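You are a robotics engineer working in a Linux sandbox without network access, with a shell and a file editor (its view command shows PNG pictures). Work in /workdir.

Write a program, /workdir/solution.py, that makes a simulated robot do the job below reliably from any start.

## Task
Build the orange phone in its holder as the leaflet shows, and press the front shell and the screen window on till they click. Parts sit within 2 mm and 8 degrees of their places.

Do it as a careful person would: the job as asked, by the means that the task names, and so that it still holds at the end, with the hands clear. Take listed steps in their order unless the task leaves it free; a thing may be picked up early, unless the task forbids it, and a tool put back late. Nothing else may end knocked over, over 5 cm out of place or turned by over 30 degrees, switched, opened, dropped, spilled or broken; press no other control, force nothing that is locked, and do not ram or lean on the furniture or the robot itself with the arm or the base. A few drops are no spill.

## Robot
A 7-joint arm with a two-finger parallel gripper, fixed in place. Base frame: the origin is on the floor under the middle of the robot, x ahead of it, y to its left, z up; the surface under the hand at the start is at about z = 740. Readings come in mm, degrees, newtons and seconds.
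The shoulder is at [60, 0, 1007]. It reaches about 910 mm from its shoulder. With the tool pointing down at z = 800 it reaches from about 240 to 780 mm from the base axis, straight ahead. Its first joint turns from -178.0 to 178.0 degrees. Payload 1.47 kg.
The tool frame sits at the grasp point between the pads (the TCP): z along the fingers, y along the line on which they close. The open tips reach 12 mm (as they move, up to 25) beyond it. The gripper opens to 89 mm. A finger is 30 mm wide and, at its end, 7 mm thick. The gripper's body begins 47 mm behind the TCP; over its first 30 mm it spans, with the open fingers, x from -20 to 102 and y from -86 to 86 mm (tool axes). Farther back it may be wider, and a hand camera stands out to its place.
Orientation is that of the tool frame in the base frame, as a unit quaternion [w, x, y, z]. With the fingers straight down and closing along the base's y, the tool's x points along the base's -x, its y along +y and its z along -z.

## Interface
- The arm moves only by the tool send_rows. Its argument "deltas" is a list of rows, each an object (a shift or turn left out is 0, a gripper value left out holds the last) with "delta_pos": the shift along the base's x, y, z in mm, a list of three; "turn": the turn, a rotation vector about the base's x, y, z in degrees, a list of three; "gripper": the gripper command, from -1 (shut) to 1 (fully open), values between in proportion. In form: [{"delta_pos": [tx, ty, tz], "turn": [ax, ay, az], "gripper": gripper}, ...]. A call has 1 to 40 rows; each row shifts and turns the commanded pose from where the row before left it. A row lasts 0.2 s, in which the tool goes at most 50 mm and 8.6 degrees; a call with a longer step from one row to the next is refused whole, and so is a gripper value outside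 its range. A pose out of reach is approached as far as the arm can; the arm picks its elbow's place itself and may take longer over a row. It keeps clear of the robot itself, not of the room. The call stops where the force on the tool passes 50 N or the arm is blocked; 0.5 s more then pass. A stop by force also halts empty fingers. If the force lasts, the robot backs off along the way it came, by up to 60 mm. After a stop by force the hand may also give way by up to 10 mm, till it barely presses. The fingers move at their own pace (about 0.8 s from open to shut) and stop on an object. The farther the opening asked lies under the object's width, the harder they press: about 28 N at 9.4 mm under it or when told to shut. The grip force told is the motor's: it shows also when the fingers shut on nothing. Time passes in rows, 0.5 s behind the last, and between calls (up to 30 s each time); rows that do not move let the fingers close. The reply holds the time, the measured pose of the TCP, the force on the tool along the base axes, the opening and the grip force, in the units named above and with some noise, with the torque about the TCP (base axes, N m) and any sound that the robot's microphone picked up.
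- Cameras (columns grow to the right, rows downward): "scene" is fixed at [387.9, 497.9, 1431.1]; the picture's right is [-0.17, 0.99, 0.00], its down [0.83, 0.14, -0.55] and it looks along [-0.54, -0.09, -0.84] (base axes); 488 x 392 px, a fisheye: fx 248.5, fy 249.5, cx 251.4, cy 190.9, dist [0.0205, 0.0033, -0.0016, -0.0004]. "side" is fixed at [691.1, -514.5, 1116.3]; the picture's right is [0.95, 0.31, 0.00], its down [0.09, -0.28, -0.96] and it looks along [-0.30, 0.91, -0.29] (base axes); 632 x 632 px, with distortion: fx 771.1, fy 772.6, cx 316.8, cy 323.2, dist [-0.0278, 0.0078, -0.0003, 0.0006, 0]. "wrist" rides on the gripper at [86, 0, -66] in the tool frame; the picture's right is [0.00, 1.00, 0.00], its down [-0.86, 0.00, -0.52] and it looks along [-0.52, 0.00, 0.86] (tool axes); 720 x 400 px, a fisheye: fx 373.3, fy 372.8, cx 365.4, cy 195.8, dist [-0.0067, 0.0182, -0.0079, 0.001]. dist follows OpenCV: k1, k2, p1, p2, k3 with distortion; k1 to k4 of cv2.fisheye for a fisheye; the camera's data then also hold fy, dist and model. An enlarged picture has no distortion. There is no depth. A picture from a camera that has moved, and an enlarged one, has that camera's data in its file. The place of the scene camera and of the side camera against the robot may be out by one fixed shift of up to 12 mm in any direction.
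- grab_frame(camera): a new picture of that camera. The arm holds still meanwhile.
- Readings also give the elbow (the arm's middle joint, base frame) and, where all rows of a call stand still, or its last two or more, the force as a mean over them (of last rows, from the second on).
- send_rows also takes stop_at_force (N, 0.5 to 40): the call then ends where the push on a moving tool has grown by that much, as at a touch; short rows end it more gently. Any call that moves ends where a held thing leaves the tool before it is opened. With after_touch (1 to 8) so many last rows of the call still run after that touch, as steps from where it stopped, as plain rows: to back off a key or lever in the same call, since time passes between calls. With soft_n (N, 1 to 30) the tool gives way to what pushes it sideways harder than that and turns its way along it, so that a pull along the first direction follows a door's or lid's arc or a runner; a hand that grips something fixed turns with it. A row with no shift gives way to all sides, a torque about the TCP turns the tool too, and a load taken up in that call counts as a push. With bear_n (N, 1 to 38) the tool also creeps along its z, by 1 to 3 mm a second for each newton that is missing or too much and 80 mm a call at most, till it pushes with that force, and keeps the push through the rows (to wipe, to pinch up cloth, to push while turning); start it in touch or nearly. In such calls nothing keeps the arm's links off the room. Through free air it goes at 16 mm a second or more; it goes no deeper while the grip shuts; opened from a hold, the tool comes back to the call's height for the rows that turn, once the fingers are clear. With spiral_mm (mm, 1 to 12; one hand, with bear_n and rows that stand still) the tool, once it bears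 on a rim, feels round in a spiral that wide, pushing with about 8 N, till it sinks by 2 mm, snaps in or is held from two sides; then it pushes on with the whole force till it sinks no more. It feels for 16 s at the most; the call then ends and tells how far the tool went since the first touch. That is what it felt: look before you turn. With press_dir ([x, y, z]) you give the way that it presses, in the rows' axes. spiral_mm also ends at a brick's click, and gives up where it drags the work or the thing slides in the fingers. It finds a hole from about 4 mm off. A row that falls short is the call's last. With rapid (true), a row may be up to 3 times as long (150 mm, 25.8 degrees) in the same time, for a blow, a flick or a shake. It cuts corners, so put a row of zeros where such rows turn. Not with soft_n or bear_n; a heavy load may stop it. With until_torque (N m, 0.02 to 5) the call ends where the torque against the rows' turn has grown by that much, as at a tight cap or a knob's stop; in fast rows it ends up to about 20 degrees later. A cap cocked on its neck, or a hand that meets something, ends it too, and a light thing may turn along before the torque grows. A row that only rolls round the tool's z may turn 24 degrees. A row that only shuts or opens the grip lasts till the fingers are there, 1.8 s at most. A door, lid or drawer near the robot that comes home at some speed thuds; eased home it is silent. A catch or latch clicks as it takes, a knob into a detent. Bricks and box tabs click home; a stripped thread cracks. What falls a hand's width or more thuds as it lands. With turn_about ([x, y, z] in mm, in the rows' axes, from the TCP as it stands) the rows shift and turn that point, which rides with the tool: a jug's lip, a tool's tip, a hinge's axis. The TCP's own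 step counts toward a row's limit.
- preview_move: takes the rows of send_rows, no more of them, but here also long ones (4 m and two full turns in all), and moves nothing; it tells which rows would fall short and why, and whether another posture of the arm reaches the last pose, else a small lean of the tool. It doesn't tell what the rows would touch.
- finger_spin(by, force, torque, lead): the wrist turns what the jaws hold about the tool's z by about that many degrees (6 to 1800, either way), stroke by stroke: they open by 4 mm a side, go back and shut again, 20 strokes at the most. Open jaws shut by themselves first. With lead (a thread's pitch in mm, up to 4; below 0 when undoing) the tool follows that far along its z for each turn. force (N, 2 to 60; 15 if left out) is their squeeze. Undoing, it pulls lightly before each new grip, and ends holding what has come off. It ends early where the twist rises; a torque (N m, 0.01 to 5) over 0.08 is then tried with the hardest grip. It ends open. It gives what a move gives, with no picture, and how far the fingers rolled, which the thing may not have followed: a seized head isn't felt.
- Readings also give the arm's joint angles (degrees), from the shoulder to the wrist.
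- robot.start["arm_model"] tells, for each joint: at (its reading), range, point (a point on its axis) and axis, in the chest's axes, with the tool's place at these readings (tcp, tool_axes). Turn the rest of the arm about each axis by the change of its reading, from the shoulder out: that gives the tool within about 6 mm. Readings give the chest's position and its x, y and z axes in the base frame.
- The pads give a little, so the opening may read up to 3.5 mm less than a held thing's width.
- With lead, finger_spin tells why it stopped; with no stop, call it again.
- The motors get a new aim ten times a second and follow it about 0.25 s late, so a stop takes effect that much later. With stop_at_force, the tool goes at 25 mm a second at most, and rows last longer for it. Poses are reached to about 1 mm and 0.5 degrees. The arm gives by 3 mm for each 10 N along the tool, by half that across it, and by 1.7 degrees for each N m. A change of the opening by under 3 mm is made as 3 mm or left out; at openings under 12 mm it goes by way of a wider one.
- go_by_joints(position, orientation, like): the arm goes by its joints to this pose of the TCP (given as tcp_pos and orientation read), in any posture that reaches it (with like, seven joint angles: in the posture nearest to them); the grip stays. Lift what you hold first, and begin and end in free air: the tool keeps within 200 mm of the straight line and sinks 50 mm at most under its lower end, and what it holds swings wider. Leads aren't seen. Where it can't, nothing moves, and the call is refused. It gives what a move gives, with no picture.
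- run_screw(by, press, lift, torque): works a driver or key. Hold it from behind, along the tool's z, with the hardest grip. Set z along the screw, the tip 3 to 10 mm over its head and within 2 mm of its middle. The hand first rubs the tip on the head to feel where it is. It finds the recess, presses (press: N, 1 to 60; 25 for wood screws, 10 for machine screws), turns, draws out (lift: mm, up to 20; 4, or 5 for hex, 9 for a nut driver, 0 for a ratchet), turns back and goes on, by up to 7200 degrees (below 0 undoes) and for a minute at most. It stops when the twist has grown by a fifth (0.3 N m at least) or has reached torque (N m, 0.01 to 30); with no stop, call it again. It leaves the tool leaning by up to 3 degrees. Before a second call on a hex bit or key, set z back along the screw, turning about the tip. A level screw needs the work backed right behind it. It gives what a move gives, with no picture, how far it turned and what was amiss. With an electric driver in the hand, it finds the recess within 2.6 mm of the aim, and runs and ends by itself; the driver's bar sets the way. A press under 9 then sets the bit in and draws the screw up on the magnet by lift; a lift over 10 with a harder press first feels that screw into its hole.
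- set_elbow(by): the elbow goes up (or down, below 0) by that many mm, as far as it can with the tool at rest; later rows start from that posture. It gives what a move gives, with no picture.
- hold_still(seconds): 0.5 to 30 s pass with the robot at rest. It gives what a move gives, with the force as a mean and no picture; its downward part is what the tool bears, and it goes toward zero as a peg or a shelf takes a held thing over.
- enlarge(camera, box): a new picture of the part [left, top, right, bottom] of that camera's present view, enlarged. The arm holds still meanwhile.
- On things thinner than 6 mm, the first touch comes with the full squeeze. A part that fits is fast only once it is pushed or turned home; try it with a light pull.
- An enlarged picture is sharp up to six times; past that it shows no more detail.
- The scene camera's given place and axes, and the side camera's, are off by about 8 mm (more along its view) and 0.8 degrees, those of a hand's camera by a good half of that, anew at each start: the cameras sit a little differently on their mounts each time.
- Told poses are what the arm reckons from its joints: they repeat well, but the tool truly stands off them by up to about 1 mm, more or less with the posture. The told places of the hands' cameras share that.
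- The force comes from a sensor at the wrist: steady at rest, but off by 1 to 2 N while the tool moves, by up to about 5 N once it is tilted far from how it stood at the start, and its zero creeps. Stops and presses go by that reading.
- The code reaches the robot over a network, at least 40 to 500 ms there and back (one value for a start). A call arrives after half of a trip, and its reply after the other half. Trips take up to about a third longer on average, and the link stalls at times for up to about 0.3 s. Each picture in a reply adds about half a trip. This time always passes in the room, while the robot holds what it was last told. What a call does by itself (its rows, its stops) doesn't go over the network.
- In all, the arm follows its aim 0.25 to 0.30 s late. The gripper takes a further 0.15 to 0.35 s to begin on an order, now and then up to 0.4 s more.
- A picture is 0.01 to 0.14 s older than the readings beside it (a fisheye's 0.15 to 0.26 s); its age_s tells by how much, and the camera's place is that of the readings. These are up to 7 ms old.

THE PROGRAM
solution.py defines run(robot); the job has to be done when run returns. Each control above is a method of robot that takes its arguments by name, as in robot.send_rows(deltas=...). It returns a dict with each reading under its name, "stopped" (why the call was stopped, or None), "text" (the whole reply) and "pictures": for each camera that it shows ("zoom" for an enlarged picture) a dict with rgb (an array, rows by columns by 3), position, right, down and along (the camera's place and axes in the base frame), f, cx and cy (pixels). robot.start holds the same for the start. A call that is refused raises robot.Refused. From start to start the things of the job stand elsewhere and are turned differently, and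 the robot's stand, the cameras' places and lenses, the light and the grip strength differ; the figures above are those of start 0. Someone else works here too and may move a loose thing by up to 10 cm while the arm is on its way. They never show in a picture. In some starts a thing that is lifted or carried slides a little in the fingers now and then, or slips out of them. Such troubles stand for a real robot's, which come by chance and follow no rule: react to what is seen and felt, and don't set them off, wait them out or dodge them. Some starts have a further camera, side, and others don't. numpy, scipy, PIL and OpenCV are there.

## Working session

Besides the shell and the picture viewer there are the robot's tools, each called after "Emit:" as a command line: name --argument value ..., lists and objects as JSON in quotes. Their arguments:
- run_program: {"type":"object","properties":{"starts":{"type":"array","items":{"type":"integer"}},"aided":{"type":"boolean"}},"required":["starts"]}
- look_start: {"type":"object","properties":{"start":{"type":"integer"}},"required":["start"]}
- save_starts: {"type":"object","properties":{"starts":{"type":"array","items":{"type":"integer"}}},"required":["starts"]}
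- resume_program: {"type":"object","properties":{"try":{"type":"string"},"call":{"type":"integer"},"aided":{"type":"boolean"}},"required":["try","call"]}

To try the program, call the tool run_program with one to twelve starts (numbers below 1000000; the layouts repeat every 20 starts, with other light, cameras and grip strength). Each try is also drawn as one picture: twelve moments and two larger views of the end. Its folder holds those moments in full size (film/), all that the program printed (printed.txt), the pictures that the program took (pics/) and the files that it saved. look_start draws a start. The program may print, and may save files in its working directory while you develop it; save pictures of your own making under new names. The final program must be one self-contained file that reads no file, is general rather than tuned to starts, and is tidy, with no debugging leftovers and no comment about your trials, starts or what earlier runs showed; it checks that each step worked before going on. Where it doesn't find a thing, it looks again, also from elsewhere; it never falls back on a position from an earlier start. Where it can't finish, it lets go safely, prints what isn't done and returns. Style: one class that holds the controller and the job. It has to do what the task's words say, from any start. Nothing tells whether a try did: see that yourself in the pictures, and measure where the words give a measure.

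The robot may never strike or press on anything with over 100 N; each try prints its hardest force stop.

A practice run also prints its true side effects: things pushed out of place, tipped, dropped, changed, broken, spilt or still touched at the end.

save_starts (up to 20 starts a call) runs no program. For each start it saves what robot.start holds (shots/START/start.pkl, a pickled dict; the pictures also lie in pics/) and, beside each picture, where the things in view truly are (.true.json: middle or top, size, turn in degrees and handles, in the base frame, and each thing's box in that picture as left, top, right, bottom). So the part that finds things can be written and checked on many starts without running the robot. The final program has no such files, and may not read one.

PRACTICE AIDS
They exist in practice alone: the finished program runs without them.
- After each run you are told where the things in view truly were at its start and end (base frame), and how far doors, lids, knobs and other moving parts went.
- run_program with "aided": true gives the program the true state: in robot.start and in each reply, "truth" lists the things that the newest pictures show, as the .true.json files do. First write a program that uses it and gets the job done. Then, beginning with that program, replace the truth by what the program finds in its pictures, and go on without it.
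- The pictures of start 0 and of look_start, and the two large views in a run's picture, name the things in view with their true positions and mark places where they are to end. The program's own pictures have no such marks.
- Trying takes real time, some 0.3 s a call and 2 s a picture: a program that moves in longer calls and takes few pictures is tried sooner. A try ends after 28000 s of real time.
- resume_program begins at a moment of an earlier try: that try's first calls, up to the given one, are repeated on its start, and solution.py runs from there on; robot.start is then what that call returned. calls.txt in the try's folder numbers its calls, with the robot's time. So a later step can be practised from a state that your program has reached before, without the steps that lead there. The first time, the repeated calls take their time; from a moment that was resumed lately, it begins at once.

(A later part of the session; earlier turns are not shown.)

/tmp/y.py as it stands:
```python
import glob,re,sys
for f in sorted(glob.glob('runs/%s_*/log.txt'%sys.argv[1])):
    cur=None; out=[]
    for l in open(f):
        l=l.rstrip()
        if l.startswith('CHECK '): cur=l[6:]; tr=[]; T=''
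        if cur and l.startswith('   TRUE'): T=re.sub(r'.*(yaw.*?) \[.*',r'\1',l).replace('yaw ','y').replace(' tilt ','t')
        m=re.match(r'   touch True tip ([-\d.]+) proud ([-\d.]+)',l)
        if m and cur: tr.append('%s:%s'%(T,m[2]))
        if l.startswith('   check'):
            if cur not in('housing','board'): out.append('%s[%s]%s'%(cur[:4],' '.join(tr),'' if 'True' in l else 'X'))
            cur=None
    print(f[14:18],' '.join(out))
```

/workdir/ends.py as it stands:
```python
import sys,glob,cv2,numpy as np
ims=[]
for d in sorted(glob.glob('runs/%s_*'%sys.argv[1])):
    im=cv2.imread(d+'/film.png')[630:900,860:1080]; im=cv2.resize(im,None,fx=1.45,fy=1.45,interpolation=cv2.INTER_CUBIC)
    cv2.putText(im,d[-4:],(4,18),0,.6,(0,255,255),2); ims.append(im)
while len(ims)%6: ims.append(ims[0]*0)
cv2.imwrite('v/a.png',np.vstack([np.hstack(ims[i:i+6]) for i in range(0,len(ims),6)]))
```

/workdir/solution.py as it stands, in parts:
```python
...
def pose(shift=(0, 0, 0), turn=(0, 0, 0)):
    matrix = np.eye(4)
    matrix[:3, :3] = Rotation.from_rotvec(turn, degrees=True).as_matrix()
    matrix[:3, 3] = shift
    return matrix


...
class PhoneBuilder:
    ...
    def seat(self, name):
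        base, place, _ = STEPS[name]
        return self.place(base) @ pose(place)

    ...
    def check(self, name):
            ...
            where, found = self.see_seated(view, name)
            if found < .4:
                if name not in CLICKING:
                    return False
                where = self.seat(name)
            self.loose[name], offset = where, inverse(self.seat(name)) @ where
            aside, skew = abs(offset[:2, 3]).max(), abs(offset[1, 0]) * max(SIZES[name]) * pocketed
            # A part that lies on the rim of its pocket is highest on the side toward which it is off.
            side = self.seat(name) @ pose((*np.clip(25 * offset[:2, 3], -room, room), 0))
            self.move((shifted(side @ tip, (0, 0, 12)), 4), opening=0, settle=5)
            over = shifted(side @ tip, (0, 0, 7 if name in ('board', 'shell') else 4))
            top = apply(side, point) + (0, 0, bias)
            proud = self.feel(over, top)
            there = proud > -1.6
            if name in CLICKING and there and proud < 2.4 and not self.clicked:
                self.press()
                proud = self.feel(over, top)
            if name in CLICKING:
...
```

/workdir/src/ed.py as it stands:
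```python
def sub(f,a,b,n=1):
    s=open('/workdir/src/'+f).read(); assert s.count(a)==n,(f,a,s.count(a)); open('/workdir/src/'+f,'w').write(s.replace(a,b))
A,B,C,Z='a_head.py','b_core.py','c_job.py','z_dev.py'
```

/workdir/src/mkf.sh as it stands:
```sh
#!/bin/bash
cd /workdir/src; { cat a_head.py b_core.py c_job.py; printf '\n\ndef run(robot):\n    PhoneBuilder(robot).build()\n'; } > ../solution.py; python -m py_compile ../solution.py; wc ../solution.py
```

Emit:
run_program --starts '[1413,1414,1415,1416,1418]' --aided true

```text
start 1413: the program ran to its end; ended at 641 s after 278 calls; force stops 0; side effects: none; picture: runs/067_start1413/film.png
truly, at the start (base frame, mm): rear housing middle [444.0, 416.0, 752.0], turned -43.0 degrees; phone cell middle [700.0, 212.0, 756.0], turned -45.0 degrees; ringer middle [745.0, 172.0, 756.0], turned -45.0 degrees; vibrator motor middle [609.0, 116.0, 756.0], turned -45.0 degrees; rear camera middle [652.0, 73.0, 756.0], turned -45.0 degrees; torch diode middle [574.0, 80.0, 756.0], turned -45.0 degrees; torch diode middle [616.0, 38.0, 756.0], turned -45.0 degrees; earphone connector middle [691.0, 28.0, 756.0], turned -45.0 degrees; aerial strip middle [666.0, 139.0, 756.0], turned -45.0 degrees; charging connector middle [657.0, -6.0, 756.0], turned -45.0 degrees; mouthpiece capsule middle [539.0, 45.0, 756.0], turned -45.0 degrees; main board middle [766.0, 100.0, 754.0], turned -45.0 degrees; phone screen middle [359.0, 324.0, 755.0], turned -43.0 degrees; earpiece middle [581.0, 3.0, 755.0], turned -45.0 degrees; call key strip middle [376.0, 207.0, 757.0], turned -43.0 degrees; number pad middle [306.0, 267.0, 757.0], turned -43.0 degrees
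truly, at the end (base frame, mm): rear housing middle [568.0, 229.0, 756.0], turned -45.0 degrees; phone cell middle [558.0, 219.0, 755.0], turned -45.0 degrees; ringer middle [745.0, 172.0, 756.0], turned -45.0 degrees; vibrator motor middle [609.0, 116.0, 756.0], turned -45.0 degrees; rear camera middle [652.0, 73.0, 756.0], turned -45.0 degrees; torch diode middle [574.0, 80.0, 756.0], turned -45.0 degrees; torch diode middle [616.0, 38.0, 756.0], turned -45.0 degrees; earphone connector middle [691.0, 28.0, 756.0], turned -45.0 degrees; aerial strip middle [666.0, 139.0, 756.0], turned -45.0 degrees; charging connector middle [657.0, -6.0, 756.0], turned -45.0 degrees; mouthpiece capsule middle [539.0, 45.0, 756.0], turned -45.0 degrees; main board middle [568.0, 229.0, 760.0], turned -45.0 degrees; phone screen middle [585.0, 246.0, 762.0], turned -45.0 degrees; earpiece middle [609.0, 271.0, 762.0], turned -45.0 degrees; call key strip middle [557.0, 219.0, 763.0], turned -46.0 degrees; number pad middle [537.0, 198.0, 763.0], turned -45.0 degrees
screen:1/0 number :1/0 call ke:1/0 | fitted 7

start 1414: the program ran to its end; ended at 924 s after 380 calls; force stops 0; side effects: none; picture: runs/067_start1414/film.png
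truly, at the start (base frame, mm): rear housing middle [435.0, 418.0, 752.0], turned -44.0 degrees; phone cell middle [700.0, 215.0, 756.0], turned -50.0 degrees; ringer middle [742.0, 172.0, 756.0], turned -50.0 degrees; vibrator motor middle [601.0, 128.0, 756.0], turned -50.0 degrees; rear camera middle [640.0, 82.0, 756.0], turned -50.0 degrees; torch diode middle [563.0, 96.0, 756.0], turned -50.0 degrees; torch diode middle [601.0, 50.0, 756.0], turned -50.0 degrees; earphone connector middle [675.0, 33.0, 756.0], turned -50.0 degrees; aerial strip middle [660.0, 145.0, 756.0], turned -50.0 degrees; charging connector middle [638.0, 2.0, 756.0], turned -50.0 degrees; mouthpiece capsule middle [524.0, 64.0, 756.0], turned -50.0 degrees; main board middle [756.0, 98.0, 754.0], turned -50.0 degrees; phone screen middle [347.0, 328.0, 755.0], turned -44.0 degrees; earpiece middle [563.0, 18.0, 755.0], turned -50.0 degrees; call key strip middle [362.0, 210.0, 757.0], turned -44.0 degrees; number pad middle [294.0, 272.0, 757.0], turned -44.0 degrees
truly, at the end (base frame, mm): rear housing middle [569.0, 229.0, 756.0], turned -45.0 degrees; phone cell middle [558.0, 219.0, 755.0], turned -45.0 degrees; ringer middle [742.0, 172.0, 756.0], turned -50.0 degrees; vibrator motor middle [601.0, 128.0, 756.0], turned -50.0 degrees; rear camera middle [640.0, 82.0, 756.0], turned -50.0 degrees; torch diode middle [563.0, 96.0, 756.0], turned -50.0 degrees; torch diode middle [601.0, 50.0, 756.0], turned -50.0 degrees; earphone connector middle [675.0, 33.0, 756.0], turned -50.0 degrees; aerial strip middle [660.0, 145.0, 756.0], turned -50.0 degrees; charging connector middle [638.0, 2.0, 756.0], turned -50.0 degrees; mouthpiece capsule middle [524.0, 64.0, 756.0],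 turned -50.0 degrees; main board middle [569.0, 229.0, 760.0], turned -45.0 degrees; phone screen middle [586.0, 246.0, 762.0], turned -45.0 degrees; earpiece middle [610.0, 270.0, 762.0], turned -45.0 degrees; call key strip middle [557.0, 219.0, 764.0], turned -45.0 degrees; number pad middle [538.0, 197.0, 763.0], turned -45.0 degrees
screen:1/0 number :2/3R1 call ke:1/0 | fitted 7

start 1415: the program ran to its end; ended at 648 s after 268 calls; force stops 0; side effects: none; picture: runs/067_start1415/film.png
truly, at the start (base frame, mm): rear housing middle [453.0, 339.0, 752.0], turned -51.0 degrees; phone cell middle [705.0, 136.0, 756.0], turned -46.0 degrees; ringer middle [750.0, 96.0, 756.0], turned -46.0 degrees; vibrator motor middle [614.0, 41.0, 756.0], turned -46.0 degrees; rear camera middle [656.0, -2.0, 756.0], turned -46.0 degrees; torch diode middle [578.0, 6.0, 756.0], turned -46.0 degrees; torch diode middle [620.0, -37.0, 756.0], turned -46.0 degrees; earphone connector middle [695.0, -48.0, 756.0], turned -46.0 degrees; aerial strip middle [671.0, 63.0, 756.0], turned -46.0 degrees; charging connector middle [661.0, -81.0, 756.0], turned -46.0 degrees; mouthpiece capsule middle [542.0, -29.0, 756.0], turned -46.0 degrees; main board middle [771.0, 24.0, 754.0], turned -46.0 degrees; phone screen middle [355.0, 260.0, 755.0], turned -51.0 degrees; earpiece middle [584.0, -72.0, 755.0], turned -46.0 degrees; call key strip middle [355.0, 142.0, 757.0], turned -51.0 degrees; number pad middle [295.0, 212.0, 757.0], turned -51.0 degrees
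truly, at the end (base frame, mm): rear housing middle [569.0, 159.0, 756.0], turned -45.0 degrees; phone cell middle [559.0, 149.0, 755.0], turned -45.0 degrees; ringer middle [750.0, 96.0, 756.0], turned -46.0 degrees; vibrator motor middle [614.0, 41.0, 756.0], turned -46.0 degrees; rear camera middle [656.0, -2.0, 756.0], turned -46.0 degrees; torch diode middle [578.0, 6.0, 756.0], turned -46.0 degrees; torch diode middle [620.0, -37.0, 756.0], turned -46.0 degrees; earphone connector middle [695.0, -48.0, 756.0], turned -46.0 degrees; aerial strip middle [671.0, 63.0, 756.0], turned -46.0 degrees; charging connector middle [661.0, -81.0, 756.0], turned -46.0 degrees; mouthpiece capsule middle [542.0, -29.0, 756.0], turned -46.0 degrees; main board middle [569.0, 159.0, 760.0], turned -45.0 degrees; phone screen middle [585.0, 176.0, 762.0], turned -45.0 degrees; earpiece middle [610.0, 200.0, 762.0], turned -45.0 degrees; call key strip middle [559.0, 148.0, 763.0], turned -45.0 degrees; number pad middle [539.0, 128.0, 763.0], turned -45.0 degrees
screen:1/0 number :1/0 call ke:1/0 | fitted 7

start 1416: the program ran to its end; ended at 1148 s after 439 calls; force stops 0; side effects: none; picture: runs/067_start1416/film.png
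truly, at the start (base frame, mm): rear housing middle [399.0, 525.0, 752.0], turned -44.0 degrees; phone cell middle [676.0, 307.0, 756.0], turned -43.0 degrees; ringer middle [722.0, 269.0, 756.0], turned -43.0 degrees; vibrator motor middle [588.0, 209.0, 756.0], turned -43.0 degrees; rear camera middle [631.0, 167.0, 756.0], turned -43.0 degrees; torch diode middle [553.0, 172.0, 756.0], turned -43.0 degrees; torch diode middle [597.0, 131.0, 756.0], turned -43.0 degrees; earphone connector middle [672.0, 123.0, 756.0], turned -43.0 degrees; aerial strip middle [644.0, 233.0, 756.0], turned -43.0 degrees; charging connector middle [639.0, 88.0, 756.0], turned -43.0 degrees; mouthpiece capsule middle [519.0, 136.0, 756.0], turned -43.0 degrees; main board middle [745.0, 197.0, 754.0], turned -43.0 degrees; phone screen middle [311.0, 434.0, 755.0], turned -44.0 degrees; earpiece middle [563.0, 95.0, 755.0], turned -43.0 degrees; call key strip middle [326.0, 317.0, 757.0], turned -44.0 degrees; number pad middle [258.0, 379.0, 757.0], turned -44.0 degrees
truly, at the end (base frame, mm): rear housing middle [533.0, 336.0, 756.0], turned -45.0 degrees; phone cell middle [523.0, 326.0, 755.0], turned -44.0 degrees; ringer middle [722.0, 269.0, 756.0], turned -43.0 degrees; vibrator motor middle [588.0, 209.0, 756.0], turned -43.0 degrees; rear camera middle [631.0, 167.0, 756.0], turned -43.0 degrees; torch diode middle [553.0, 172.0, 756.0], turned -43.0 degrees; torch diode middle [597.0, 131.0, 756.0], turned -43.0 degrees; earphone connector middle [672.0, 123.0, 756.0], turned -43.0 degrees; aerial strip middle [644.0, 233.0, 756.0], turned -43.0 degrees; charging connector middle [639.0, 88.0, 756.0], turned -43.0 degrees; mouthpiece capsule middle [519.0, 136.0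, 756.0], turned -43.0 degrees; main board middle [533.0, 336.0, 760.0], turned -45.0 degrees; phone screen middle [550.0, 353.0, 762.0], turned -45.0 degrees; earpiece middle [574.0, 377.0, 762.0], turned -45.0 degrees; call key strip middle [523.0, 326.0, 763.0], turned -46.0 degrees; number pad middle [502.0, 306.0, 763.0], turned -45.0 degrees
LOST earpiec:2/3R1 screen:2/3R1 number :1/0 call ke:1/0 | fitted 7

start 1418: the program ran to its end; ended at 608 s after 288 calls; force stops 0; side effects: none; picture: runs/067_start1418/film.png
truly, at the start (base frame, mm): rear housing middle [338.0, 509.0, 752.0], turned -44.0 degrees; phone cell middle [594.0, 325.0, 756.0], turned -44.0 degrees; ringer middle [640.0, 287.0, 756.0], turned -44.0 degrees; vibrator motor middle [505.0, 227.0, 756.0], turned -44.0 degrees; rear camera middle [549.0, 186.0, 756.0], turned -44.0 degrees; torch diode middle [471.0, 191.0, 756.0], turned -44.0 degrees; torch diode middle [514.0, 150.0, 756.0], turned -44.0 degrees; earphone connector middle [589.0, 141.0, 756.0], turned -44.0 degrees; aerial strip middle [561.0, 251.0, 756.0], turned -44.0 degrees; charging connector middle [556.0, 107.0, 756.0], turned -44.0 degrees; mouthpiece capsule middle [436.0, 155.0, 756.0], turned -44.0 degrees; main board middle [663.0, 215.0, 754.0], turned -44.0 degrees; phone screen middle [251.0, 418.0, 755.0], turned -44.0 degrees; earpiece middle [479.0, 114.0, 755.0], turned -44.0 degrees; call key strip middle [266.0, 301.0, 757.0], turned -44.0 degrees; number pad middle [198.0, 363.0, 757.0], turned -44.0 degrees
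truly, at the end (base frame, mm): rear housing middle [462.0, 336.0, 756.0], turned -45.0 degrees; phone cell middle [452.0, 326.0, 755.0], turned -45.0 degrees; ringer middle [640.0, 287.0, 756.0], turned -44.0 degrees; vibrator motor middle [505.0, 227.0, 756.0], turned -44.0 degrees; rear camera middle [549.0, 186.0, 756.0], turned -44.0 degrees; torch diode middle [471.0, 191.0, 756.0], turned -44.0 degrees; torch diode middle [514.0, 150.0, 756.0], turned -44.0 degrees; earphone connector middle [589.0, 142.0, 756.0], turned -44.0 degrees; aerial strip middle [561.0, 251.0, 756.0], turned -44.0 degrees; charging connector middle [556.0, 107.0, 756.0], turned -44.0 degrees; mouthpiece capsule middle [436.0, 155.0, 756.0], turned -44.0 degrees; main board middle [462.0, 336.0, 760.0], turned -45.0 degrees; phone screen middle [479.0, 353.0, 762.0], turned -45.0 degrees; earpiece middle [504.0, 377.0, 762.0], turned -45.0 degrees; call key strip middle [452.0, 326.0, 763.0], turned -46.0 degrees; number pad middle [432.0, 305.0, 763.0], turned -45.0 degrees
screen:1/0 number :1/0 call ke:1/0 | fitted 7
```

```bash
cd /workdir && python /tmp/y.py 067
```

```text
1413 cell[y-0t1:-0.12] earp[y-0t0:-0.68] scre[y5t0:1.16 y-0t0:-0.69] numb[y5t3:1.84 y3t2:1.88 y2t2:1.38 y-0t0:0.25] call[y-3t0:1.63 y-1t0:0.24]
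1414 cell[y-0t1:-0.15] earp[y-0t0:-0.24] scre[y2t2:0.80 y-0t0:-0.31] numb[y3t3:1.74 y3t3:1.29 y1t2:1.22 y1t2:1.14]X numb[y1t2:1.41 y1t2:1.41 y1t2:1.40 y1t2:1.52]X numb[y-0t0:0.16] call[y-4t3:1.25 y-2t3:0.60]
1415 cell[y-0t0:-0.80] earp[y-0t0:-1.14] scre[y-1t0:0.62 y-0t0:-0.69] numb[y-3t3:1.43 y-1t2:1.39 y-0t0:-0.07] call[y-0t0:-0.23]
1416 cell[y1t0:0.04] earp[y-0t0:-0.56 y-0t0:-0.38] scre[]X scre[y-0t0:-0.54] numb[y-2t0:2.15 y-1t0:2.17 y-0t0:0.24] call[y-4t0:1.81 y-3t3:1.81 y-3t6:1.47 y-3t6:1.43]X call[y-2t6:1.45 y-2t6:1.11 y-2t6:1.29 y-1t0:0.16]
1418 cell[y-0t0:-0.14] earp[y-0t0:-0.55] scre[y2t2:1.37 y-0t0:-0.41] numb[y-1t2:1.61 y-1t2:1.68 y-1t2:1.62 y-0t0:0.58] call[y-3t8:2.64 y-2t3:1.75 y-1t0:0.21]
```

```bash
cd /workdir/src && cat > /tmp/e.py <<'EOF'
from ed import *
sub(C,'''            side = self.seat(name) @ pose((*np.clip(25 * offset[:2, 3], -room, room), 0))
''','''            suspect = self.shaken or attempt > 0
            side = self.seat(name) @ pose((*np.clip(25 * suspect * offset[:2, 3], -room, room), 0))
''')
EOF
PYTHONPATH=. python /tmp/e.py; ./mkf.sh; cd ..; diff src/final_059.py solution.py; awk 'length>130' solution.py | wc -l; python -m pyflakes solution.py 2>&1 | head
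```

```text
 1719 12238 93714 ../solution.py
707c707
<         self.felt_bias = 0
---
>         self.gauges = []
711a712
>         self.lost = {}
1265,1266c1266,1267
<     def rub(self, toward, push=1.):
<         """With a fingertip on a part, drags it by a shift and then round in a small circle, so that it drops in."""
---
>     def rub(self, toward, push=1., roll=0, radius=.8):
>         """With the fingertips on a part, shifts and turns it and then takes it round in a small circle, so that it drops in."""
1269,1270c1270,1271
<         ring = [toward + .8 * np.array([np.cos(angle), np.sin(angle), 0]) for angle in angles]
<         self.move(*[(shifted(start, shift), .7) for shift in (0 * toward, toward, *ring, toward)])
---
>         ring = [toward + radius * np.array([np.cos(angle), np.sin(angle), 0]) for angle in angles]
>         self.move((start, .7), *[(shifted(start, shift) @ pose(turn=(0, 0, roll)), .7) for shift in (toward, *ring, toward)])
1278a1280
>         pocketed = name in HOUSING_POCKETS or name in BOARD_POCKETS
1281c1283,1285
<         tip = looks[-1] if flat else look
---
>         # The parts that are felt with the fingers upright serve as each other's gauge.
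>         tip, bias = (looks[-1], np.median(self.gauges or [0])) if flat else (look, 0)
>         room = np.maximum(np.divide(SIZES[name][:2], 2) - (10, 17), 0) * pocketed
1294,1297c1298,1305
<             self.loose[name], aside = where, abs(inverse(self.seat(name)) @ where)[:2, 3].max()
<             self.move((shifted(self.seat(name) @ tip, (0, 0, 12)), 4), opening=0, settle=5)
<             over = shifted(self.seat(name) @ tip, (0, 0, 7 if name in ('board', 'shell') else 4))
<             top = apply(self.seat(name), point) + (0, 0, self.felt_bias * flat)
---
>             self.loose[name], offset = where, inverse(self.seat(name)) @ where
>             aside, skew = abs(offset[:2, 3]).max(), abs(offset[1, 0]) * max(SIZES[name]) * pocketed
>             # A part that lies on the rim of its pocket is highest on the side toward which it is off.
>             suspect = self.shaken or attempt > 0
>             side = self.seat(name) @ pose((*np.clip(25 * suspect * offset[:2, 3], -room, room), 0))
>             self.move((shifted(side @ tip, (0, 0, 12)), 4), opening=0, settle=5)
>             over = shifted(side @ tip, (0, 0, 7 if name in ('board', 'shell') else 4))
>             top = apply(side, point) + (0, 0, bias)
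1306c1314
<                 sits = there and proud < (.85 if flat else .75) and aside < 1.3
---
>                 sits = there and proud < (.85 if flat else .75) and aside < 1.3 and skew < 1.5
1311,1312c1319,1320
<                 # The parts that are felt with the fingers upright serve as each other's gauge.
<                 self.felt_bias += proud * (flat and name not in CLICKING)
---
>                 if flat and pocketed:
>                     self.gauges.append(bias + proud)
1314c1322,1323
<                 self.rub(self.seat(name)[:3, 3] - where[:3, 3])
---
>                 self.rub(self.seat(name)[:3, 3] - where[:3, 3], roll=yaw_of(offset) * (flat and skew > 1),
>                          radius=.8 + .4 * attempt * (flat and pocketed))
1325a1335,1340
>     def let_go_of(self, name, mishap):
>         """Notes where a part has left the fingers. A mishap near the holder may have upset the parts in it."""
>         where = self.tool() @ self.held
>         self.lost[name] = pose(where[:3, 3], (0, 0, yaw_of(where)))
>         self.shaken |= mishap and distance(where, self.holder) < 100
> 
1394c1409,1410
<         """Guesses at where a stray part is, each with its uncertainty: from its last place, then from new pictures."""
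---
>         """Guesses at where a stray part is, each with its uncertainty, likeliest first."""
>         spans, home = (8, 18) if is_small(name) else (8,), self.homes.get(name, self.holder)
1396,1398c1412,1421
<             yield from [(self.loose[name], span) for span in ((8, 18) if is_small(name) else (8,))]
<         home = self.homes.get(name, self.holder)
<         for before in self.before + sorted(self.overviews, key=lambda view: distance(view['camera'], home)):
---
>             yield from product([self.loose[name]], spans)
>         yield from self.traces(name, self.before)
>         if name in self.lost:
>             above = self.lost[name][:3, 3] + (0, 0, 100)
>             yield from product([self.resting(name, self.lost[name], above)], spans)
>         yield from self.traces(name, sorted(self.overviews, key=lambda view: distance(view['camera'], home)))
> 
>     def traces(self, name, views):
>         """Takes these pictures anew, and gives leads where something like the part has turned up in them."""
>         for before in views:
1597a1621
>                 self.let_go_of(name, True)
1661a1686,1687
>             if self.held is not None:
>                 self.let_go_of(name, not arrived)
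0
python3.13: No module named pyflakes
```

```bash
cd /workdir && cp solution.py src/final_068.py && for f in a_head b_core c_job; do cp src/$f.py src/$f.068; done
```

```text
(no output)
```

Emit:
run_program --starts '[1429,1431,1432,1435,1436,1437,1438,1439,1424,1425,1426,1434]'

```text
start 1429: the program ran to its end; ended at 1356 s after 631 calls; force stops 0; side effects: none; picture: runs/068_start1429/film.png
truly, at the start (base frame, mm): rear housing middle [421.0, 448.0, 752.0], turned -47.0 degrees; phone cell middle [648.0, 251.0, 756.0], turned -44.0 degrees; ringer middle [694.0, 212.0, 756.0], turned -44.0 degrees; vibrator motor middle [560.0, 153.0, 756.0], turned -44.0 degrees; rear camera middle [603.0, 112.0, 756.0], turned -44.0 degrees; torch diode middle [525.0, 117.0, 756.0], turned -44.0 degrees; torch diode middle [568.0, 76.0, 756.0], turned -44.0 degrees; earphone connector middle [643.0, 67.0, 756.0], turned -44.0 degrees; aerial strip middle [616.0, 177.0, 756.0], turned -44.0 degrees; charging connector middle [610.0, 32.0, 756.0], turned -44.0 degrees; mouthpiece capsule middle [490.0, 81.0, 756.0], turned -44.0 degrees; main board middle [717.0, 140.0, 754.0], turned -44.0 degrees; phone screen middle [329.0, 361.0, 755.0], turned -47.0 degrees; earpiece middle [533.0, 40.0, 755.0], turned -44.0 degrees; call key strip middle [339.0, 244.0, 757.0], turned -47.0 degrees; number pad middle [273.0, 308.0, 757.0], turned -47.0 degrees
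truly, at the end (base frame, mm): rear housing middle [533.0, 264.0, 756.0], turned -45.0 degrees; phone cell middle [523.0, 254.0, 755.0], turned -45.0 degrees; ringer middle [544.0, 293.0, 755.0], turned -46.0 degrees; vibrator motor middle [564.0, 272.0, 755.0], turned -45.0 degrees; rear camera middle [567.0, 296.0, 755.0], turned -45.0 degrees; torch diode middle [567.0, 314.0, 755.0], turned -45.0 degrees; torch diode middle [583.0, 299.0, 755.0], turned -45.0 degrees; earphone connector middle [553.0, 311.0, 755.0], turned -45.0 degrees; aerial strip middle [498.0, 229.0, 755.0], turned -45.0 degrees; charging connector middle [486.0, 227.0, 755.0], turned -45.0 degrees; mouthpiece capsule middle [498.0, 213.0, 755.0], turned -45.0 degrees; main board middle [533.0, 264.0, 760.0], turned -45.0 degrees; phone screen middle [550.0, 281.0, 762.0], turned -45.0 degrees; earpiece middle [575.0, 305.0, 762.0], turned -45.0 degrees; call key strip middle [523.0, 254.0, 763.0], turned -45.0 degrees; number pad middle [503.0, 234.0, 763.0], turned -45.0 degrees

start 1431: the program ran to its end; ended at 1253 s after 648 calls; force stops 0; side effects: none; picture: runs/068_start1431/film.png
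truly, at the start (base frame, mm): rear housing middle [384.0, 409.0, 752.0], turned -46.0 degrees; phone cell middle [629.0, 217.0, 756.0], turned -42.0 degrees; ringer middle [676.0, 180.0, 756.0], turned -42.0 degrees; vibrator motor middle [543.0, 117.0, 756.0], turned -42.0 degrees; rear camera middle [588.0, 77.0, 756.0], turned -42.0 degrees; torch diode middle [510.0, 80.0, 756.0], turned -42.0 degrees; torch diode middle [554.0, 40.0, 756.0], turned -42.0 degrees; earphone connector middle [629.0, 33.0, 756.0], turned -42.0 degrees; aerial strip middle [599.0, 142.0, 756.0], turned -42.0 degrees; charging connector middle [597.0, -2.0, 756.0], turned -42.0 degrees; mouthpiece capsule middle [476.0, 43.0, 756.0], turned -42.0 degrees; main board middle [701.0, 109.0, 754.0], turned -42.0 degrees; phone screen middle [294.0, 321.0, 755.0], turned -46.0 degrees; earpiece middle [520.0, 3.0, 755.0], turned -42.0 degrees; call key strip middle [305.0, 203.0, 757.0], turned -46.0 degrees; number pad middle [239.0, 267.0, 757.0], turned -46.0 degrees
truly, at the end (base frame, mm): rear housing middle [497.0, 229.0, 756.0], turned -45.0 degrees; phone cell middle [487.0, 219.0, 755.0], turned -45.0 degrees; ringer middle [509.0, 257.0, 755.0], turned -46.0 degrees; vibrator motor middle [528.0, 237.0, 755.0], turned -45.0 degrees; rear camera middle [532.0, 261.0, 755.0], turned -45.0 degrees; torch diode middle [548.0, 264.0, 755.0], turned -45.0 degrees; torch diode middle [532.0, 279.0, 755.0], turned -45.0 degrees; earphone connector middle [517.0, 276.0, 755.0], turned -45.0 degrees; aerial strip middle [463.0, 195.0, 755.0], turned -46.0 degrees; charging connector middle [450.0, 191.0, 755.0], turned -45.0 degrees; mouthpiece capsule middle [463.0, 179.0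, 755.0], turned -46.0 degrees; main board middle [497.0, 229.0, 760.0], turned -45.0 degrees; phone screen middle [515.0, 246.0, 762.0], turned -45.0 degrees; earpiece middle [538.0, 271.0, 762.0], turned -45.0 degrees; call key strip middle [487.0, 219.0, 763.0], turned -45.0 degrees; number pad middle [466.0, 199.0, 763.0], turned -45.0 degrees

start 1432: the program ran to its end; ended at 1483 s after 690 calls; force stops 0; side effects: none; picture: runs/068_start1432/film.png
truly, at the start (base frame, mm): rear housing middle [426.0, 519.0, 752.0], turned -46.0 degrees; phone cell middle [676.0, 304.0, 756.0], turned -47.0 degrees; ringer middle [720.0, 263.0, 756.0], turned -47.0 degrees; vibrator motor middle [583.0, 211.0, 756.0], turned -47.0 degrees; rear camera middle [624.0, 167.0, 756.0], turned -47.0 degrees; torch diode middle [547.0, 176.0, 756.0], turned -47.0 degrees; torch diode middle [588.0, 133.0, 756.0], turned -47.0 degrees; earphone connector middle [662.0, 121.0, 756.0], turned -47.0 degrees; aerial strip middle [640.0, 232.0, 756.0], turned -47.0 degrees; charging connector middle [628.0, 88.0, 756.0], turned -47.0 degrees; mouthpiece capsule middle [510.0, 142.0, 756.0], turned -47.0 degrees; main board middle [739.0, 191.0, 754.0], turned -47.0 degrees; phone screen middle [336.0, 431.0, 755.0], turned -46.0 degrees; earpiece middle [551.0, 98.0, 755.0], turned -47.0 degrees; call key strip middle [347.0, 314.0, 757.0], turned -46.0 degrees; number pad middle [281.0, 377.0, 757.0], turned -46.0 degrees
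truly, at the end (base frame, mm): rear housing middle [533.0, 335.0, 756.0], turned -45.0 degrees; phone cell middle [523.0, 325.0, 755.0], turned -45.0 degrees; ringer middle [544.0, 363.0, 755.0], turned -46.0 degrees; vibrator motor middle [563.0, 343.0, 755.0], turned -45.0 degrees; rear camera middle [567.0, 367.0, 755.0], turned -44.0 degrees; torch diode middle [567.0, 385.0, 755.0], turned -45.0 degrees; torch diode middle [583.0, 370.0, 755.0], turned -45.0 degrees; earphone connector middle [553.0, 382.0, 755.0], turned -45.0 degrees; aerial strip middle [498.0, 300.0, 755.0], turned -45.0 degrees; charging connector middle [485.0, 297.0, 755.0], turned -45.0 degrees; mouthpiece capsule middle [498.0, 285.0, 755.0], turned -46.0 degrees; main board middle [532.0, 335.0, 760.0], turned -45.0 degrees; phone screen middle [549.0, 352.0, 762.0], turned -45.0 degrees; earpiece middle [573.0, 376.0, 762.0], turned -45.0 degrees; call key strip middle [522.0, 325.0, 763.0], turned -45.0 degrees; number pad middle [502.0, 304.0, 763.0], turned -45.0 degrees
The board did not reach its seat; looking for it.

start 1435: the program ran to its end; ended at 1422 s after 640 calls; force stops 0; side effects: none; picture: runs/068_start1435/film.png
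truly, at the start (base frame, mm): rear housing middle [453.0, 339.0, 752.0], turned -51.0 degrees; phone cell middle [705.0, 136.0, 756.0], turned -46.0 degrees; ringer middle [750.0, 96.0, 756.0], turned -46.0 degrees; vibrator motor middle [614.0, 41.0, 756.0], turned -46.0 degrees; rear camera middle [656.0, -2.0, 756.0], turned -46.0 degrees; torch diode middle [578.0, 6.0, 756.0], turned -46.0 degrees; torch diode middle [620.0, -37.0, 756.0], turned -46.0 degrees; earphone connector middle [695.0, -48.0, 756.0], turned -46.0 degrees; aerial strip middle [671.0, 63.0, 756.0], turned -46.0 degrees; charging connector middle [661.0, -81.0, 756.0], turned -46.0 degrees; mouthpiece capsule middle [542.0, -29.0, 756.0], turned -46.0 degrees; main board middle [771.0, 24.0, 754.0], turned -46.0 degrees; phone screen middle [355.0, 260.0, 755.0], turned -51.0 degrees; earpiece middle [584.0, -72.0, 755.0], turned -46.0 degrees; call key strip middle [355.0, 142.0, 757.0], turned -51.0 degrees; number pad middle [295.0, 212.0, 757.0], turned -51.0 degrees
truly, at the end (base frame, mm): rear housing middle [569.0, 158.0, 756.0], turned -45.0 degrees; phone cell middle [559.0, 148.0, 755.0], turned -45.0 degrees; ringer middle [580.0, 186.0, 755.0], turned -47.0 degrees; vibrator motor middle [599.0, 165.0, 755.0], turned -45.0 degrees; rear camera middle [603.0, 189.0, 755.0], turned -45.0 degrees; torch diode middle [603.0, 208.0, 755.0], turned -45.0 degrees; torch diode middle [619.0, 192.0, 755.0], turned -45.0 degrees; earphone connector middle [589.0, 205.0, 755.0], turned -45.0 degrees; aerial strip middle [534.0, 123.0, 755.0], turned -45.0 degrees; charging connector middle [521.0, 120.0, 755.0], turned -45.0 degrees; mouthpiece capsule middle [534.0, 108.0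, 755.0], turned -46.0 degrees; main board middle [568.0, 158.0, 760.0], turned -45.0 degrees; phone screen middle [585.0, 175.0, 762.0], turned -45.0 degrees; earpiece middle [609.0, 199.0, 762.0], turned -45.0 degrees; call key strip middle [558.0, 148.0, 763.0], turned -45.0 degrees; number pad middle [538.0, 127.0, 763.0], turned -45.0 degrees

start 1436: the program ran to its end; ended at 1997 s after 872 calls; force stops 0; side effects: none; picture: runs/068_start1436/film.png
truly, at the start (base frame, mm): rear housing middle [399.0, 525.0, 752.0], turned -44.0 degrees; phone cell middle [676.0, 307.0, 756.0], turned -43.0 degrees; ringer middle [722.0, 269.0, 756.0], turned -43.0 degrees; vibrator motor middle [588.0, 209.0, 756.0], turned -43.0 degrees; rear camera middle [631.0, 167.0, 756.0], turned -43.0 degrees; torch diode middle [553.0, 172.0, 756.0], turned -43.0 degrees; torch diode middle [597.0, 131.0, 756.0], turned -43.0 degrees; earphone connector middle [672.0, 123.0, 756.0], turned -43.0 degrees; aerial strip middle [644.0, 233.0, 756.0], turned -43.0 degrees; charging connector middle [639.0, 88.0, 756.0], turned -43.0 degrees; mouthpiece capsule middle [519.0, 136.0, 756.0], turned -43.0 degrees; main board middle [745.0, 197.0, 754.0], turned -43.0 degrees; phone screen middle [311.0, 434.0, 755.0], turned -44.0 degrees; earpiece middle [563.0, 95.0, 755.0], turned -43.0 degrees; call key strip middle [326.0, 317.0, 757.0], turned -44.0 degrees; number pad middle [258.0, 379.0, 757.0], turned -44.0 degrees
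truly, at the end (base frame, mm): rear housing middle [533.0, 335.0, 756.0], turned -45.0 degrees; phone cell middle [523.0, 326.0, 755.0], turned -45.0 degrees; ringer middle [544.0, 364.0, 755.0], turned -46.0 degrees; vibrator motor middle [563.0, 343.0, 755.0], turned -45.0 degrees; rear camera middle [567.0, 367.0, 755.0], turned -45.0 degrees; torch diode middle [583.0, 370.0, 755.0], turned -45.0 degrees; torch diode middle [567.0, 385.0, 755.0], turned -46.0 degrees; earphone connector middle [552.0, 382.0, 755.0], turned -45.0 degrees; aerial strip middle [498.0, 300.0, 755.0], turned -45.0 degrees; charging connector middle [485.0, 298.0, 755.0], turned -45.0 degrees; mouthpiece capsule middle [498.0, 285.0, 755.0], turned -45.0 degrees; main board middle [533.0, 335.0, 760.0], turned -45.0 degrees; phone screen middle [550.0, 352.0, 762.0], turned -45.0 degrees; earpiece middle [573.0, 377.0, 762.0], turned -45.0 degrees; call key strip middle [522.0, 325.0, 763.0], turned -45.0 degrees; number pad middle [502.0, 305.0, 763.0], turned -45.0 degrees
The housing did not reach its seat; looking for it.
The cell did not reach its seat; looking for it.

start 1437: the program ran to its end; ended at 1352 s after 657 calls; force stops 0; side effects: none; picture: runs/068_start1437/film.png
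truly, at the start (base frame, mm): rear housing middle [424.0, 383.0, 752.0], turned -45.0 degrees; phone cell middle [681.0, 169.0, 756.0], turned -47.0 degrees; ringer middle [724.0, 128.0, 756.0], turned -47.0 degrees; vibrator motor middle [587.0, 77.0, 756.0], turned -47.0 degrees; rear camera middle [628.0, 33.0, 756.0], turned -47.0 degrees; torch diode middle [550.0, 43.0, 756.0], turned -47.0 degrees; torch diode middle [591.0, -1.0, 756.0], turned -47.0 degrees; earphone connector middle [666.0, -14.0, 756.0], turned -47.0 degrees; aerial strip middle [644.0, 97.0, 756.0], turned -47.0 degrees; charging connector middle [630.0, -47.0, 756.0], turned -47.0 degrees; mouthpiece capsule middle [514.0, 8.0, 756.0], turned -47.0 degrees; main board middle [743.0, 55.0, 754.0], turned -47.0 degrees; phone screen middle [334.0, 293.0, 755.0], turned -45.0 degrees; earpiece middle [554.0, -35.0, 755.0], turned -47.0 degrees; call key strip middle [347.0, 176.0, 757.0], turned -45.0 degrees; number pad middle [280.0, 239.0, 757.0], turned -45.0 degrees
truly, at the end (base frame, mm): rear housing middle [533.0, 194.0, 756.0], turned -45.0 degrees; phone cell middle [523.0, 184.0, 755.0], turned -45.0 degrees; ringer middle [544.0, 222.0, 755.0], turned -46.0 degrees; vibrator motor middle [563.0, 202.0, 755.0], turned -45.0 degrees; rear camera middle [567.0, 225.0, 755.0], turned -45.0 degrees; torch diode middle [567.0, 244.0, 755.0], turned -45.0 degrees; torch diode middle [583.0, 228.0, 755.0], turned -45.0 degrees; earphone connector middle [553.0, 241.0, 755.0], turned -45.0 degrees; aerial strip middle [498.0, 160.0, 755.0], turned -45.0 degrees; charging connector middle [485.0, 156.0, 755.0], turned -45.0 degrees; mouthpiece capsule middle [498.0, 143.0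, 755.0], turned -45.0 degrees; main board middle [533.0, 194.0, 760.0], turned -45.0 degrees; phone screen middle [550.0, 211.0, 762.0], turned -46.0 degrees; earpiece middle [574.0, 235.0, 762.0], turned -45.0 degrees; call key strip middle [523.0, 183.0, 763.0], turned -45.0 degrees; number pad middle [502.0, 163.0, 763.0], turned -45.0 degrees

start 1438: the program ran to its end; ended at 1288 s after 624 calls; force stops 0; side effects: none; picture: runs/068_start1438/film.png
truly, at the start (base frame, mm): rear housing middle [338.0, 509.0, 752.0], turned -44.0 degrees; phone cell middle [594.0, 325.0, 756.0], turned -44.0 degrees; ringer middle [640.0, 287.0, 756.0], turned -44.0 degrees; vibrator motor middle [505.0, 227.0, 756.0], turned -44.0 degrees; rear camera middle [549.0, 186.0, 756.0], turned -44.0 degrees; torch diode middle [471.0, 191.0, 756.0], turned -44.0 degrees; torch diode middle [514.0, 150.0, 756.0], turned -44.0 degrees; earphone connector middle [589.0, 141.0, 756.0], turned -44.0 degrees; aerial strip middle [561.0, 251.0, 756.0], turned -44.0 degrees; charging connector middle [556.0, 107.0, 756.0], turned -44.0 degrees; mouthpiece capsule middle [436.0, 155.0, 756.0], turned -44.0 degrees; main board middle [663.0, 215.0, 754.0], turned -44.0 degrees; phone screen middle [251.0, 418.0, 755.0], turned -44.0 degrees; earpiece middle [479.0, 114.0, 755.0], turned -44.0 degrees; call key strip middle [266.0, 301.0, 757.0], turned -44.0 degrees; number pad middle [198.0, 363.0, 757.0], turned -44.0 degrees
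truly, at the end (base frame, mm): rear housing middle [462.0, 335.0, 756.0], turned -45.0 degrees; phone cell middle [452.0, 325.0, 755.0], turned -45.0 degrees; ringer middle [473.0, 364.0, 755.0], turned -47.0 degrees; vibrator motor middle [492.0, 343.0, 755.0], turned -45.0 degrees; rear camera middle [497.0, 367.0, 755.0], turned -45.0 degrees; torch diode middle [512.0, 370.0, 755.0], turned -45.0 degrees; torch diode middle [497.0, 385.0, 755.0], turned -45.0 degrees; earphone connector middle [482.0, 382.0, 755.0], turned -45.0 degrees; aerial strip middle [427.0, 301.0, 755.0], turned -45.0 degrees; charging connector middle [414.0, 298.0, 755.0], turned -45.0 degrees; mouthpiece capsule middle [427.0, 285.0, 755.0], turned -44.0 degrees; main board middle [461.0, 335.0, 760.0], turned -45.0 degrees; phone screen middle [479.0, 352.0, 762.0], turned -45.0 degrees; earpiece middle [502.0, 377.0, 762.0], turned -45.0 degrees; call key strip middle [451.0, 325.0, 763.0], turned -45.0 degrees; number pad middle [431.0, 304.0, 763.0], turned -45.0 degrees

start 1439: the program ran to its end; ended at 1217 s after 631 calls; force stops 0; side effects: none; picture: runs/068_start1439/film.png
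truly, at the start (base frame, mm): rear housing middle [303.0, 496.0, 752.0], turned -44.0 degrees; phone cell middle [563.0, 270.0, 756.0], turned -45.0 degrees; ringer middle [608.0, 230.0, 756.0], turned -45.0 degrees; vibrator motor middle [472.0, 174.0, 756.0], turned -45.0 degrees; rear camera middle [515.0, 131.0, 756.0], turned -45.0 degrees; torch diode middle [437.0, 138.0, 756.0], turned -45.0 degrees; torch diode middle [479.0, 96.0, 756.0], turned -45.0 degrees; earphone connector middle [554.0, 86.0, 756.0], turned -45.0 degrees; aerial strip middle [529.0, 196.0, 756.0], turned -45.0 degrees; charging connector middle [520.0, 52.0, 756.0], turned -45.0 degrees; mouthpiece capsule middle [402.0, 103.0, 756.0], turned -45.0 degrees; main board middle [629.0, 158.0, 754.0], turned -45.0 degrees; phone screen middle [216.0, 404.0, 755.0], turned -44.0 degrees; earpiece middle [444.0, 61.0, 755.0], turned -45.0 degrees; call key strip middle [232.0, 287.0, 757.0], turned -44.0 degrees; number pad middle [163.0, 349.0, 757.0], turned -44.0 degrees
truly, at the end (base frame, mm): rear housing middle [427.0, 300.0, 756.0], turned -45.0 degrees; phone cell middle [417.0, 289.0, 755.0], turned -45.0 degrees; ringer middle [437.0, 328.0, 755.0], turned -46.0 degrees; vibrator motor middle [456.0, 308.0, 755.0], turned -45.0 degrees; rear camera middle [461.0, 332.0, 755.0], turned -45.0 degrees; torch diode middle [461.0, 350.0, 755.0], turned -45.0 degrees; torch diode middle [477.0, 334.0, 755.0], turned -45.0 degrees; earphone connector middle [446.0, 347.0, 755.0], turned -44.0 degrees; aerial strip middle [391.0, 265.0, 755.0], turned -45.0 degrees; charging connector middle [379.0, 263.0, 755.0], turned -45.0 degrees; mouthpiece capsule middle [392.0, 249.0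, 755.0], turned -44.0 degrees; main board middle [426.0, 300.0, 760.0], turned -45.0 degrees; phone screen middle [443.0, 317.0, 762.0], turned -45.0 degrees; earpiece middle [468.0, 341.0, 762.0], turned -44.0 degrees; call key strip middle [416.0, 289.0, 763.0], turned -45.0 degrees; number pad middle [396.0, 269.0, 763.0], turned -45.0 degrees

start 1424: the program ran to its end; ended at 1383 s after 677 calls; force stops 0; side effects: none; picture: runs/068_start1424/film.png
truly, at the start (base frame, mm): rear housing middle [514.0, 128.0, 752.0], turned -92.0 degrees; phone cell middle [538.0, -200.0, 756.0], turned -85.0 degrees; ringer middle [548.0, -259.0, 756.0], turned -85.0 degrees; vibrator motor middle [407.0, -216.0, 756.0], turned -85.0 degrees; rear camera middle [413.0, -275.0, 756.0], turned -85.0 degrees; torch diode middle [357.0, -220.0, 756.0], turned -85.0 degrees; torch diode middle [363.0, -280.0, 756.0], turned -85.0 degrees; earphone connector middle [414.0, -335.0, 756.0], turned -85.0 degrees; aerial strip middle [465.0, -235.0, 756.0], turned -85.0 degrees; charging connector middle [366.0, -340.0, 756.0], turned -85.0 degrees; mouthpiece capsule middle [308.0, -224.0, 756.0], turned -85.0 degrees; main board middle [518.0, -328.0, 754.0], turned -85.0 degrees; phone screen middle [388.0, 132.0, 755.0], turned -92.0 degrees; earpiece middle [313.0, -284.0, 755.0], turned -85.0 degrees; call key strip middle [311.0, 43.0, 757.0], turned -92.0 degrees; number pad middle [311.0, 135.0, 757.0], turned -92.0 degrees
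truly, at the end (base frame, mm): rear housing middle [464.0, -90.0, 756.0], turned -90.0 degrees; phone cell middle [450.0, -90.0, 755.0], turned -90.0 degrees; ringer middle [492.0, -78.0, 755.0], turned -92.0 degrees; vibrator motor middle [491.0, -106.0, 755.0], turned -90.0 degrees; rear camera middle [511.0, -92.0, 755.0], turned -90.0 degrees; torch diode middle [524.0, -101.0, 755.0], turned -90.0 degrees; torch diode middle [523.0, -79.0, 755.0], turned -91.0 degrees; earphone connector middle [511.0, -71.0, 755.0], turned -90.0 degrees; aerial strip middle [415.0, -90.0, 755.0], turned -90.0 degrees; charging connector middle [404.0, -83.0, 755.0], turned -90.0 degrees; mouthpiece capsule middle [404.0, -101.0, 755.0], turned -88.0 degrees; main board middle [464.0, -90.0, 760.0], turned -90.0 degrees; phone screen middle [488.0, -91.0, 762.0], turned -90.0 degrees; earpiece middle [522.0, -90.0, 762.0], turned -90.0 degrees; call key strip middle [449.0, -90.0, 763.0], turned -90.0 degrees; number pad middle [421.0, -90.0, 763.0], turned -90.0 degrees

start 1425: the program ran to its end; ended at 1432 s after 708 calls; force stops 0; side effects: none; picture: runs/068_start1425/film.png
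truly, at the start (base frame, mm): rear housing middle [516.0, 71.0, 752.0], turned -92.0 degrees; phone cell middle [535.0, -254.0, 756.0], turned -91.0 degrees; ringer middle [538.0, -314.0, 756.0], turned -91.0 degrees; vibrator motor middle [403.0, -257.0, 756.0], turned -91.0 degrees; rear camera middle [402.0, -317.0, 756.0], turned -91.0 degrees; torch diode middle [353.0, -256.0, 756.0], turned -91.0 degrees; torch diode middle [352.0, -316.0, 756.0], turned -91.0 degrees; earphone connector middle [398.0, -377.0, 756.0], turned -91.0 degrees; aerial strip middle [459.0, -281.0, 756.0], turned -91.0 degrees; charging connector middle [350.0, -376.0, 756.0], turned -91.0 degrees; mouthpiece capsule middle [303.0, -256.0, 756.0], turned -91.0 degrees; main board middle [502.0, -380.0, 754.0], turned -91.0 degrees; phone screen middle [390.0, 76.0, 755.0], turned -92.0 degrees; earpiece middle [302.0, -316.0, 755.0], turned -91.0 degrees; call key strip middle [312.0, -13.0, 757.0], turned -92.0 degrees; number pad middle [313.0, 80.0, 757.0], turned -92.0 degrees
truly, at the end (base frame, mm): rear housing middle [464.0, -140.0, 756.0], turned -90.0 degrees; phone cell middle [450.0, -140.0, 755.0], turned -90.0 degrees; ringer middle [492.0, -128.0, 755.0], turned -92.0 degrees; vibrator motor middle [491.0, -156.0, 755.0], turned -90.0 degrees; rear camera middle [511.0, -142.0, 755.0], turned -90.0 degrees; torch diode middle [524.0, -150.0, 755.0], turned -91.0 degrees; torch diode middle [524.0, -129.0, 755.0], turned -90.0 degrees; earphone connector middle [512.0, -121.0, 755.0], turned -90.0 degrees; aerial strip middle [415.0, -140.0, 755.0], turned -90.0 degrees; charging connector middle [404.0, -132.0, 755.0], turned -91.0 degrees; mouthpiece capsule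 middle [403.0, -151.0, 755.0], turned -99.0 degrees; main board middle [464.0, -140.0, 760.0], turned -90.0 degrees; phone screen middle [488.0, -140.0, 762.0], turned -90.0 degrees; earpiece middle [522.0, -140.0, 762.0], turned -90.0 degrees; call key strip middle [450.0, -140.0, 763.0], turned -90.0 degrees; number pad middle [421.0, -140.0, 763.0], turned -90.0 degrees

start 1426: the program ran to its end; ended at 1675 s after 688 calls; force stops 0; side effects: none; picture: runs/068_start1426/film.png
truly, at the start (base frame, mm): rear housing middle [513.0, 36.0, 752.0], turned -88.0 degrees; phone cell middle [547.0, -281.0, 756.0], turned -91.0 degrees; ringer middle [551.0, -341.0, 756.0], turned -91.0 degrees; vibrator motor middle [415.0, -283.0, 756.0], turned -91.0 degrees; rear camera middle [415.0, -343.0, 756.0], turned -91.0 degrees; torch diode middle [365.0, -283.0, 756.0], turned -91.0 degrees; torch diode middle [365.0, -343.0, 756.0], turned -91.0 degrees; earphone connector middle [410.0, -403.0, 756.0], turned -91.0 degrees; aerial strip middle [471.0, -308.0, 756.0], turned -91.0 degrees; charging connector middle [362.0, -403.0, 756.0], turned -91.0 degrees; mouthpiece capsule middle [315.0, -282.0, 756.0], turned -91.0 degrees; main board middle [514.0, -406.0, 754.0], turned -91.0 degrees; phone screen middle [387.0, 31.0, 755.0], turned -88.0 degrees; earpiece middle [315.0, -342.0, 755.0], turned -91.0 degrees; call key strip middle [317.0, -64.0, 757.0], turned -88.0 degrees; number pad middle [310.0, 28.0, 757.0], turned -88.0 degrees
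truly, at the end (base frame, mm): rear housing middle [464.0, -190.0, 756.0], turned -90.0 degrees; phone cell middle [449.0, -190.0, 755.0], turned -90.0 degrees; ringer middle [492.0, -178.0, 755.0], turned -91.0 degrees; vibrator motor middle [491.0, -206.0, 755.0], turned -90.0 degrees; rear camera middle [511.0, -192.0, 755.0], turned -90.0 degrees; torch diode middle [524.0, -201.0, 755.0], turned -90.0 degrees; torch diode middle [524.0, -179.0, 755.0], turned -90.0 degrees; earphone connector middle [511.0, -171.0, 755.0], turned -90.0 degrees; aerial strip middle [415.0, -190.0, 755.0], turned -90.0 degrees; charging connector middle [404.0, -183.0, 755.0], turned -90.0 degrees; mouthpiece capsule middle [404.0, -201.0, 755.0], turned -89.0 degrees; main board middle [464.0, -190.0, 760.0], turned -90.0 degrees; phone screen middle [488.0, -190.0, 762.0], turned -90.0 degrees; earpiece middle [522.0, -190.0, 762.0], turned -90.0 degrees; call key strip middle [449.0, -190.0, 763.0], turned -90.0 degrees; number pad middle [421.0, -191.0, 763.0], turned -90.0 degrees

start 1434: the program ran to its end; ended at 1354 s after 626 calls; force stops 0; side effects: none; picture: runs/068_start1434/film.png
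truly, at the start (base frame, mm): rear housing middle [435.0, 418.0, 752.0], turned -44.0 degrees; phone cell middle [700.0, 215.0, 756.0], turned -50.0 degrees; ringer middle [742.0, 172.0, 756.0], turned -50.0 degrees; vibrator motor middle [601.0, 128.0, 756.0], turned -50.0 degrees; rear camera middle [640.0, 82.0, 756.0], turned -50.0 degrees; torch diode middle [563.0, 96.0, 756.0], turned -50.0 degrees; torch diode middle [601.0, 50.0, 756.0], turned -50.0 degrees; earphone connector middle [675.0, 33.0, 756.0], turned -50.0 degrees; aerial strip middle [660.0, 145.0, 756.0], turned -50.0 degrees; charging connector middle [638.0, 2.0, 756.0], turned -50.0 degrees; mouthpiece capsule middle [524.0, 64.0, 756.0], turned -50.0 degrees; main board middle [756.0, 98.0, 754.0], turned -50.0 degrees; phone screen middle [347.0, 328.0, 755.0], turned -44.0 degrees; earpiece middle [563.0, 18.0, 755.0], turned -50.0 degrees; call key strip middle [362.0, 210.0, 757.0], turned -44.0 degrees; number pad middle [294.0, 272.0, 757.0], turned -44.0 degrees
truly, at the end (base frame, mm): rear housing middle [568.0, 229.0, 756.0], turned -45.0 degrees; phone cell middle [558.0, 220.0, 755.0], turned -45.0 degrees; ringer middle [579.0, 258.0, 755.0], turned -46.0 degrees; vibrator motor middle [599.0, 237.0, 755.0], turned -45.0 degrees; rear camera middle [603.0, 261.0, 755.0], turned -45.0 degrees; torch diode middle [619.0, 264.0, 755.0], turned -45.0 degrees; torch diode middle [602.0, 279.0, 755.0], turned -45.0 degrees; earphone connector middle [588.0, 276.0, 755.0], turned -45.0 degrees; aerial strip middle [534.0, 195.0, 755.0], turned -45.0 degrees; charging connector middle [521.0, 191.0, 755.0], turned -45.0 degrees; mouthpiece capsule middle [534.0, 179.0,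 755.0], turned -45.0 degrees; main board middle [568.0, 229.0, 760.0], turned -45.0 degrees; phone screen middle [585.0, 246.0, 762.0], turned -45.0 degrees; earpiece middle [609.0, 271.0, 762.0], turned -45.0 degrees; call key strip middle [558.0, 219.0, 763.0], turned -45.0 degrees; number pad middle [537.0, 199.0, 763.0], turned -45.0 degrees
```

```bash
cd /workdir && python ends.py 068; cat runs/068_*/printed.txt
```

```text
The board did not reach its seat; looking for it.
The housing did not reach its seat; looking for it.
The cell did not reach its seat; looking for it.
```

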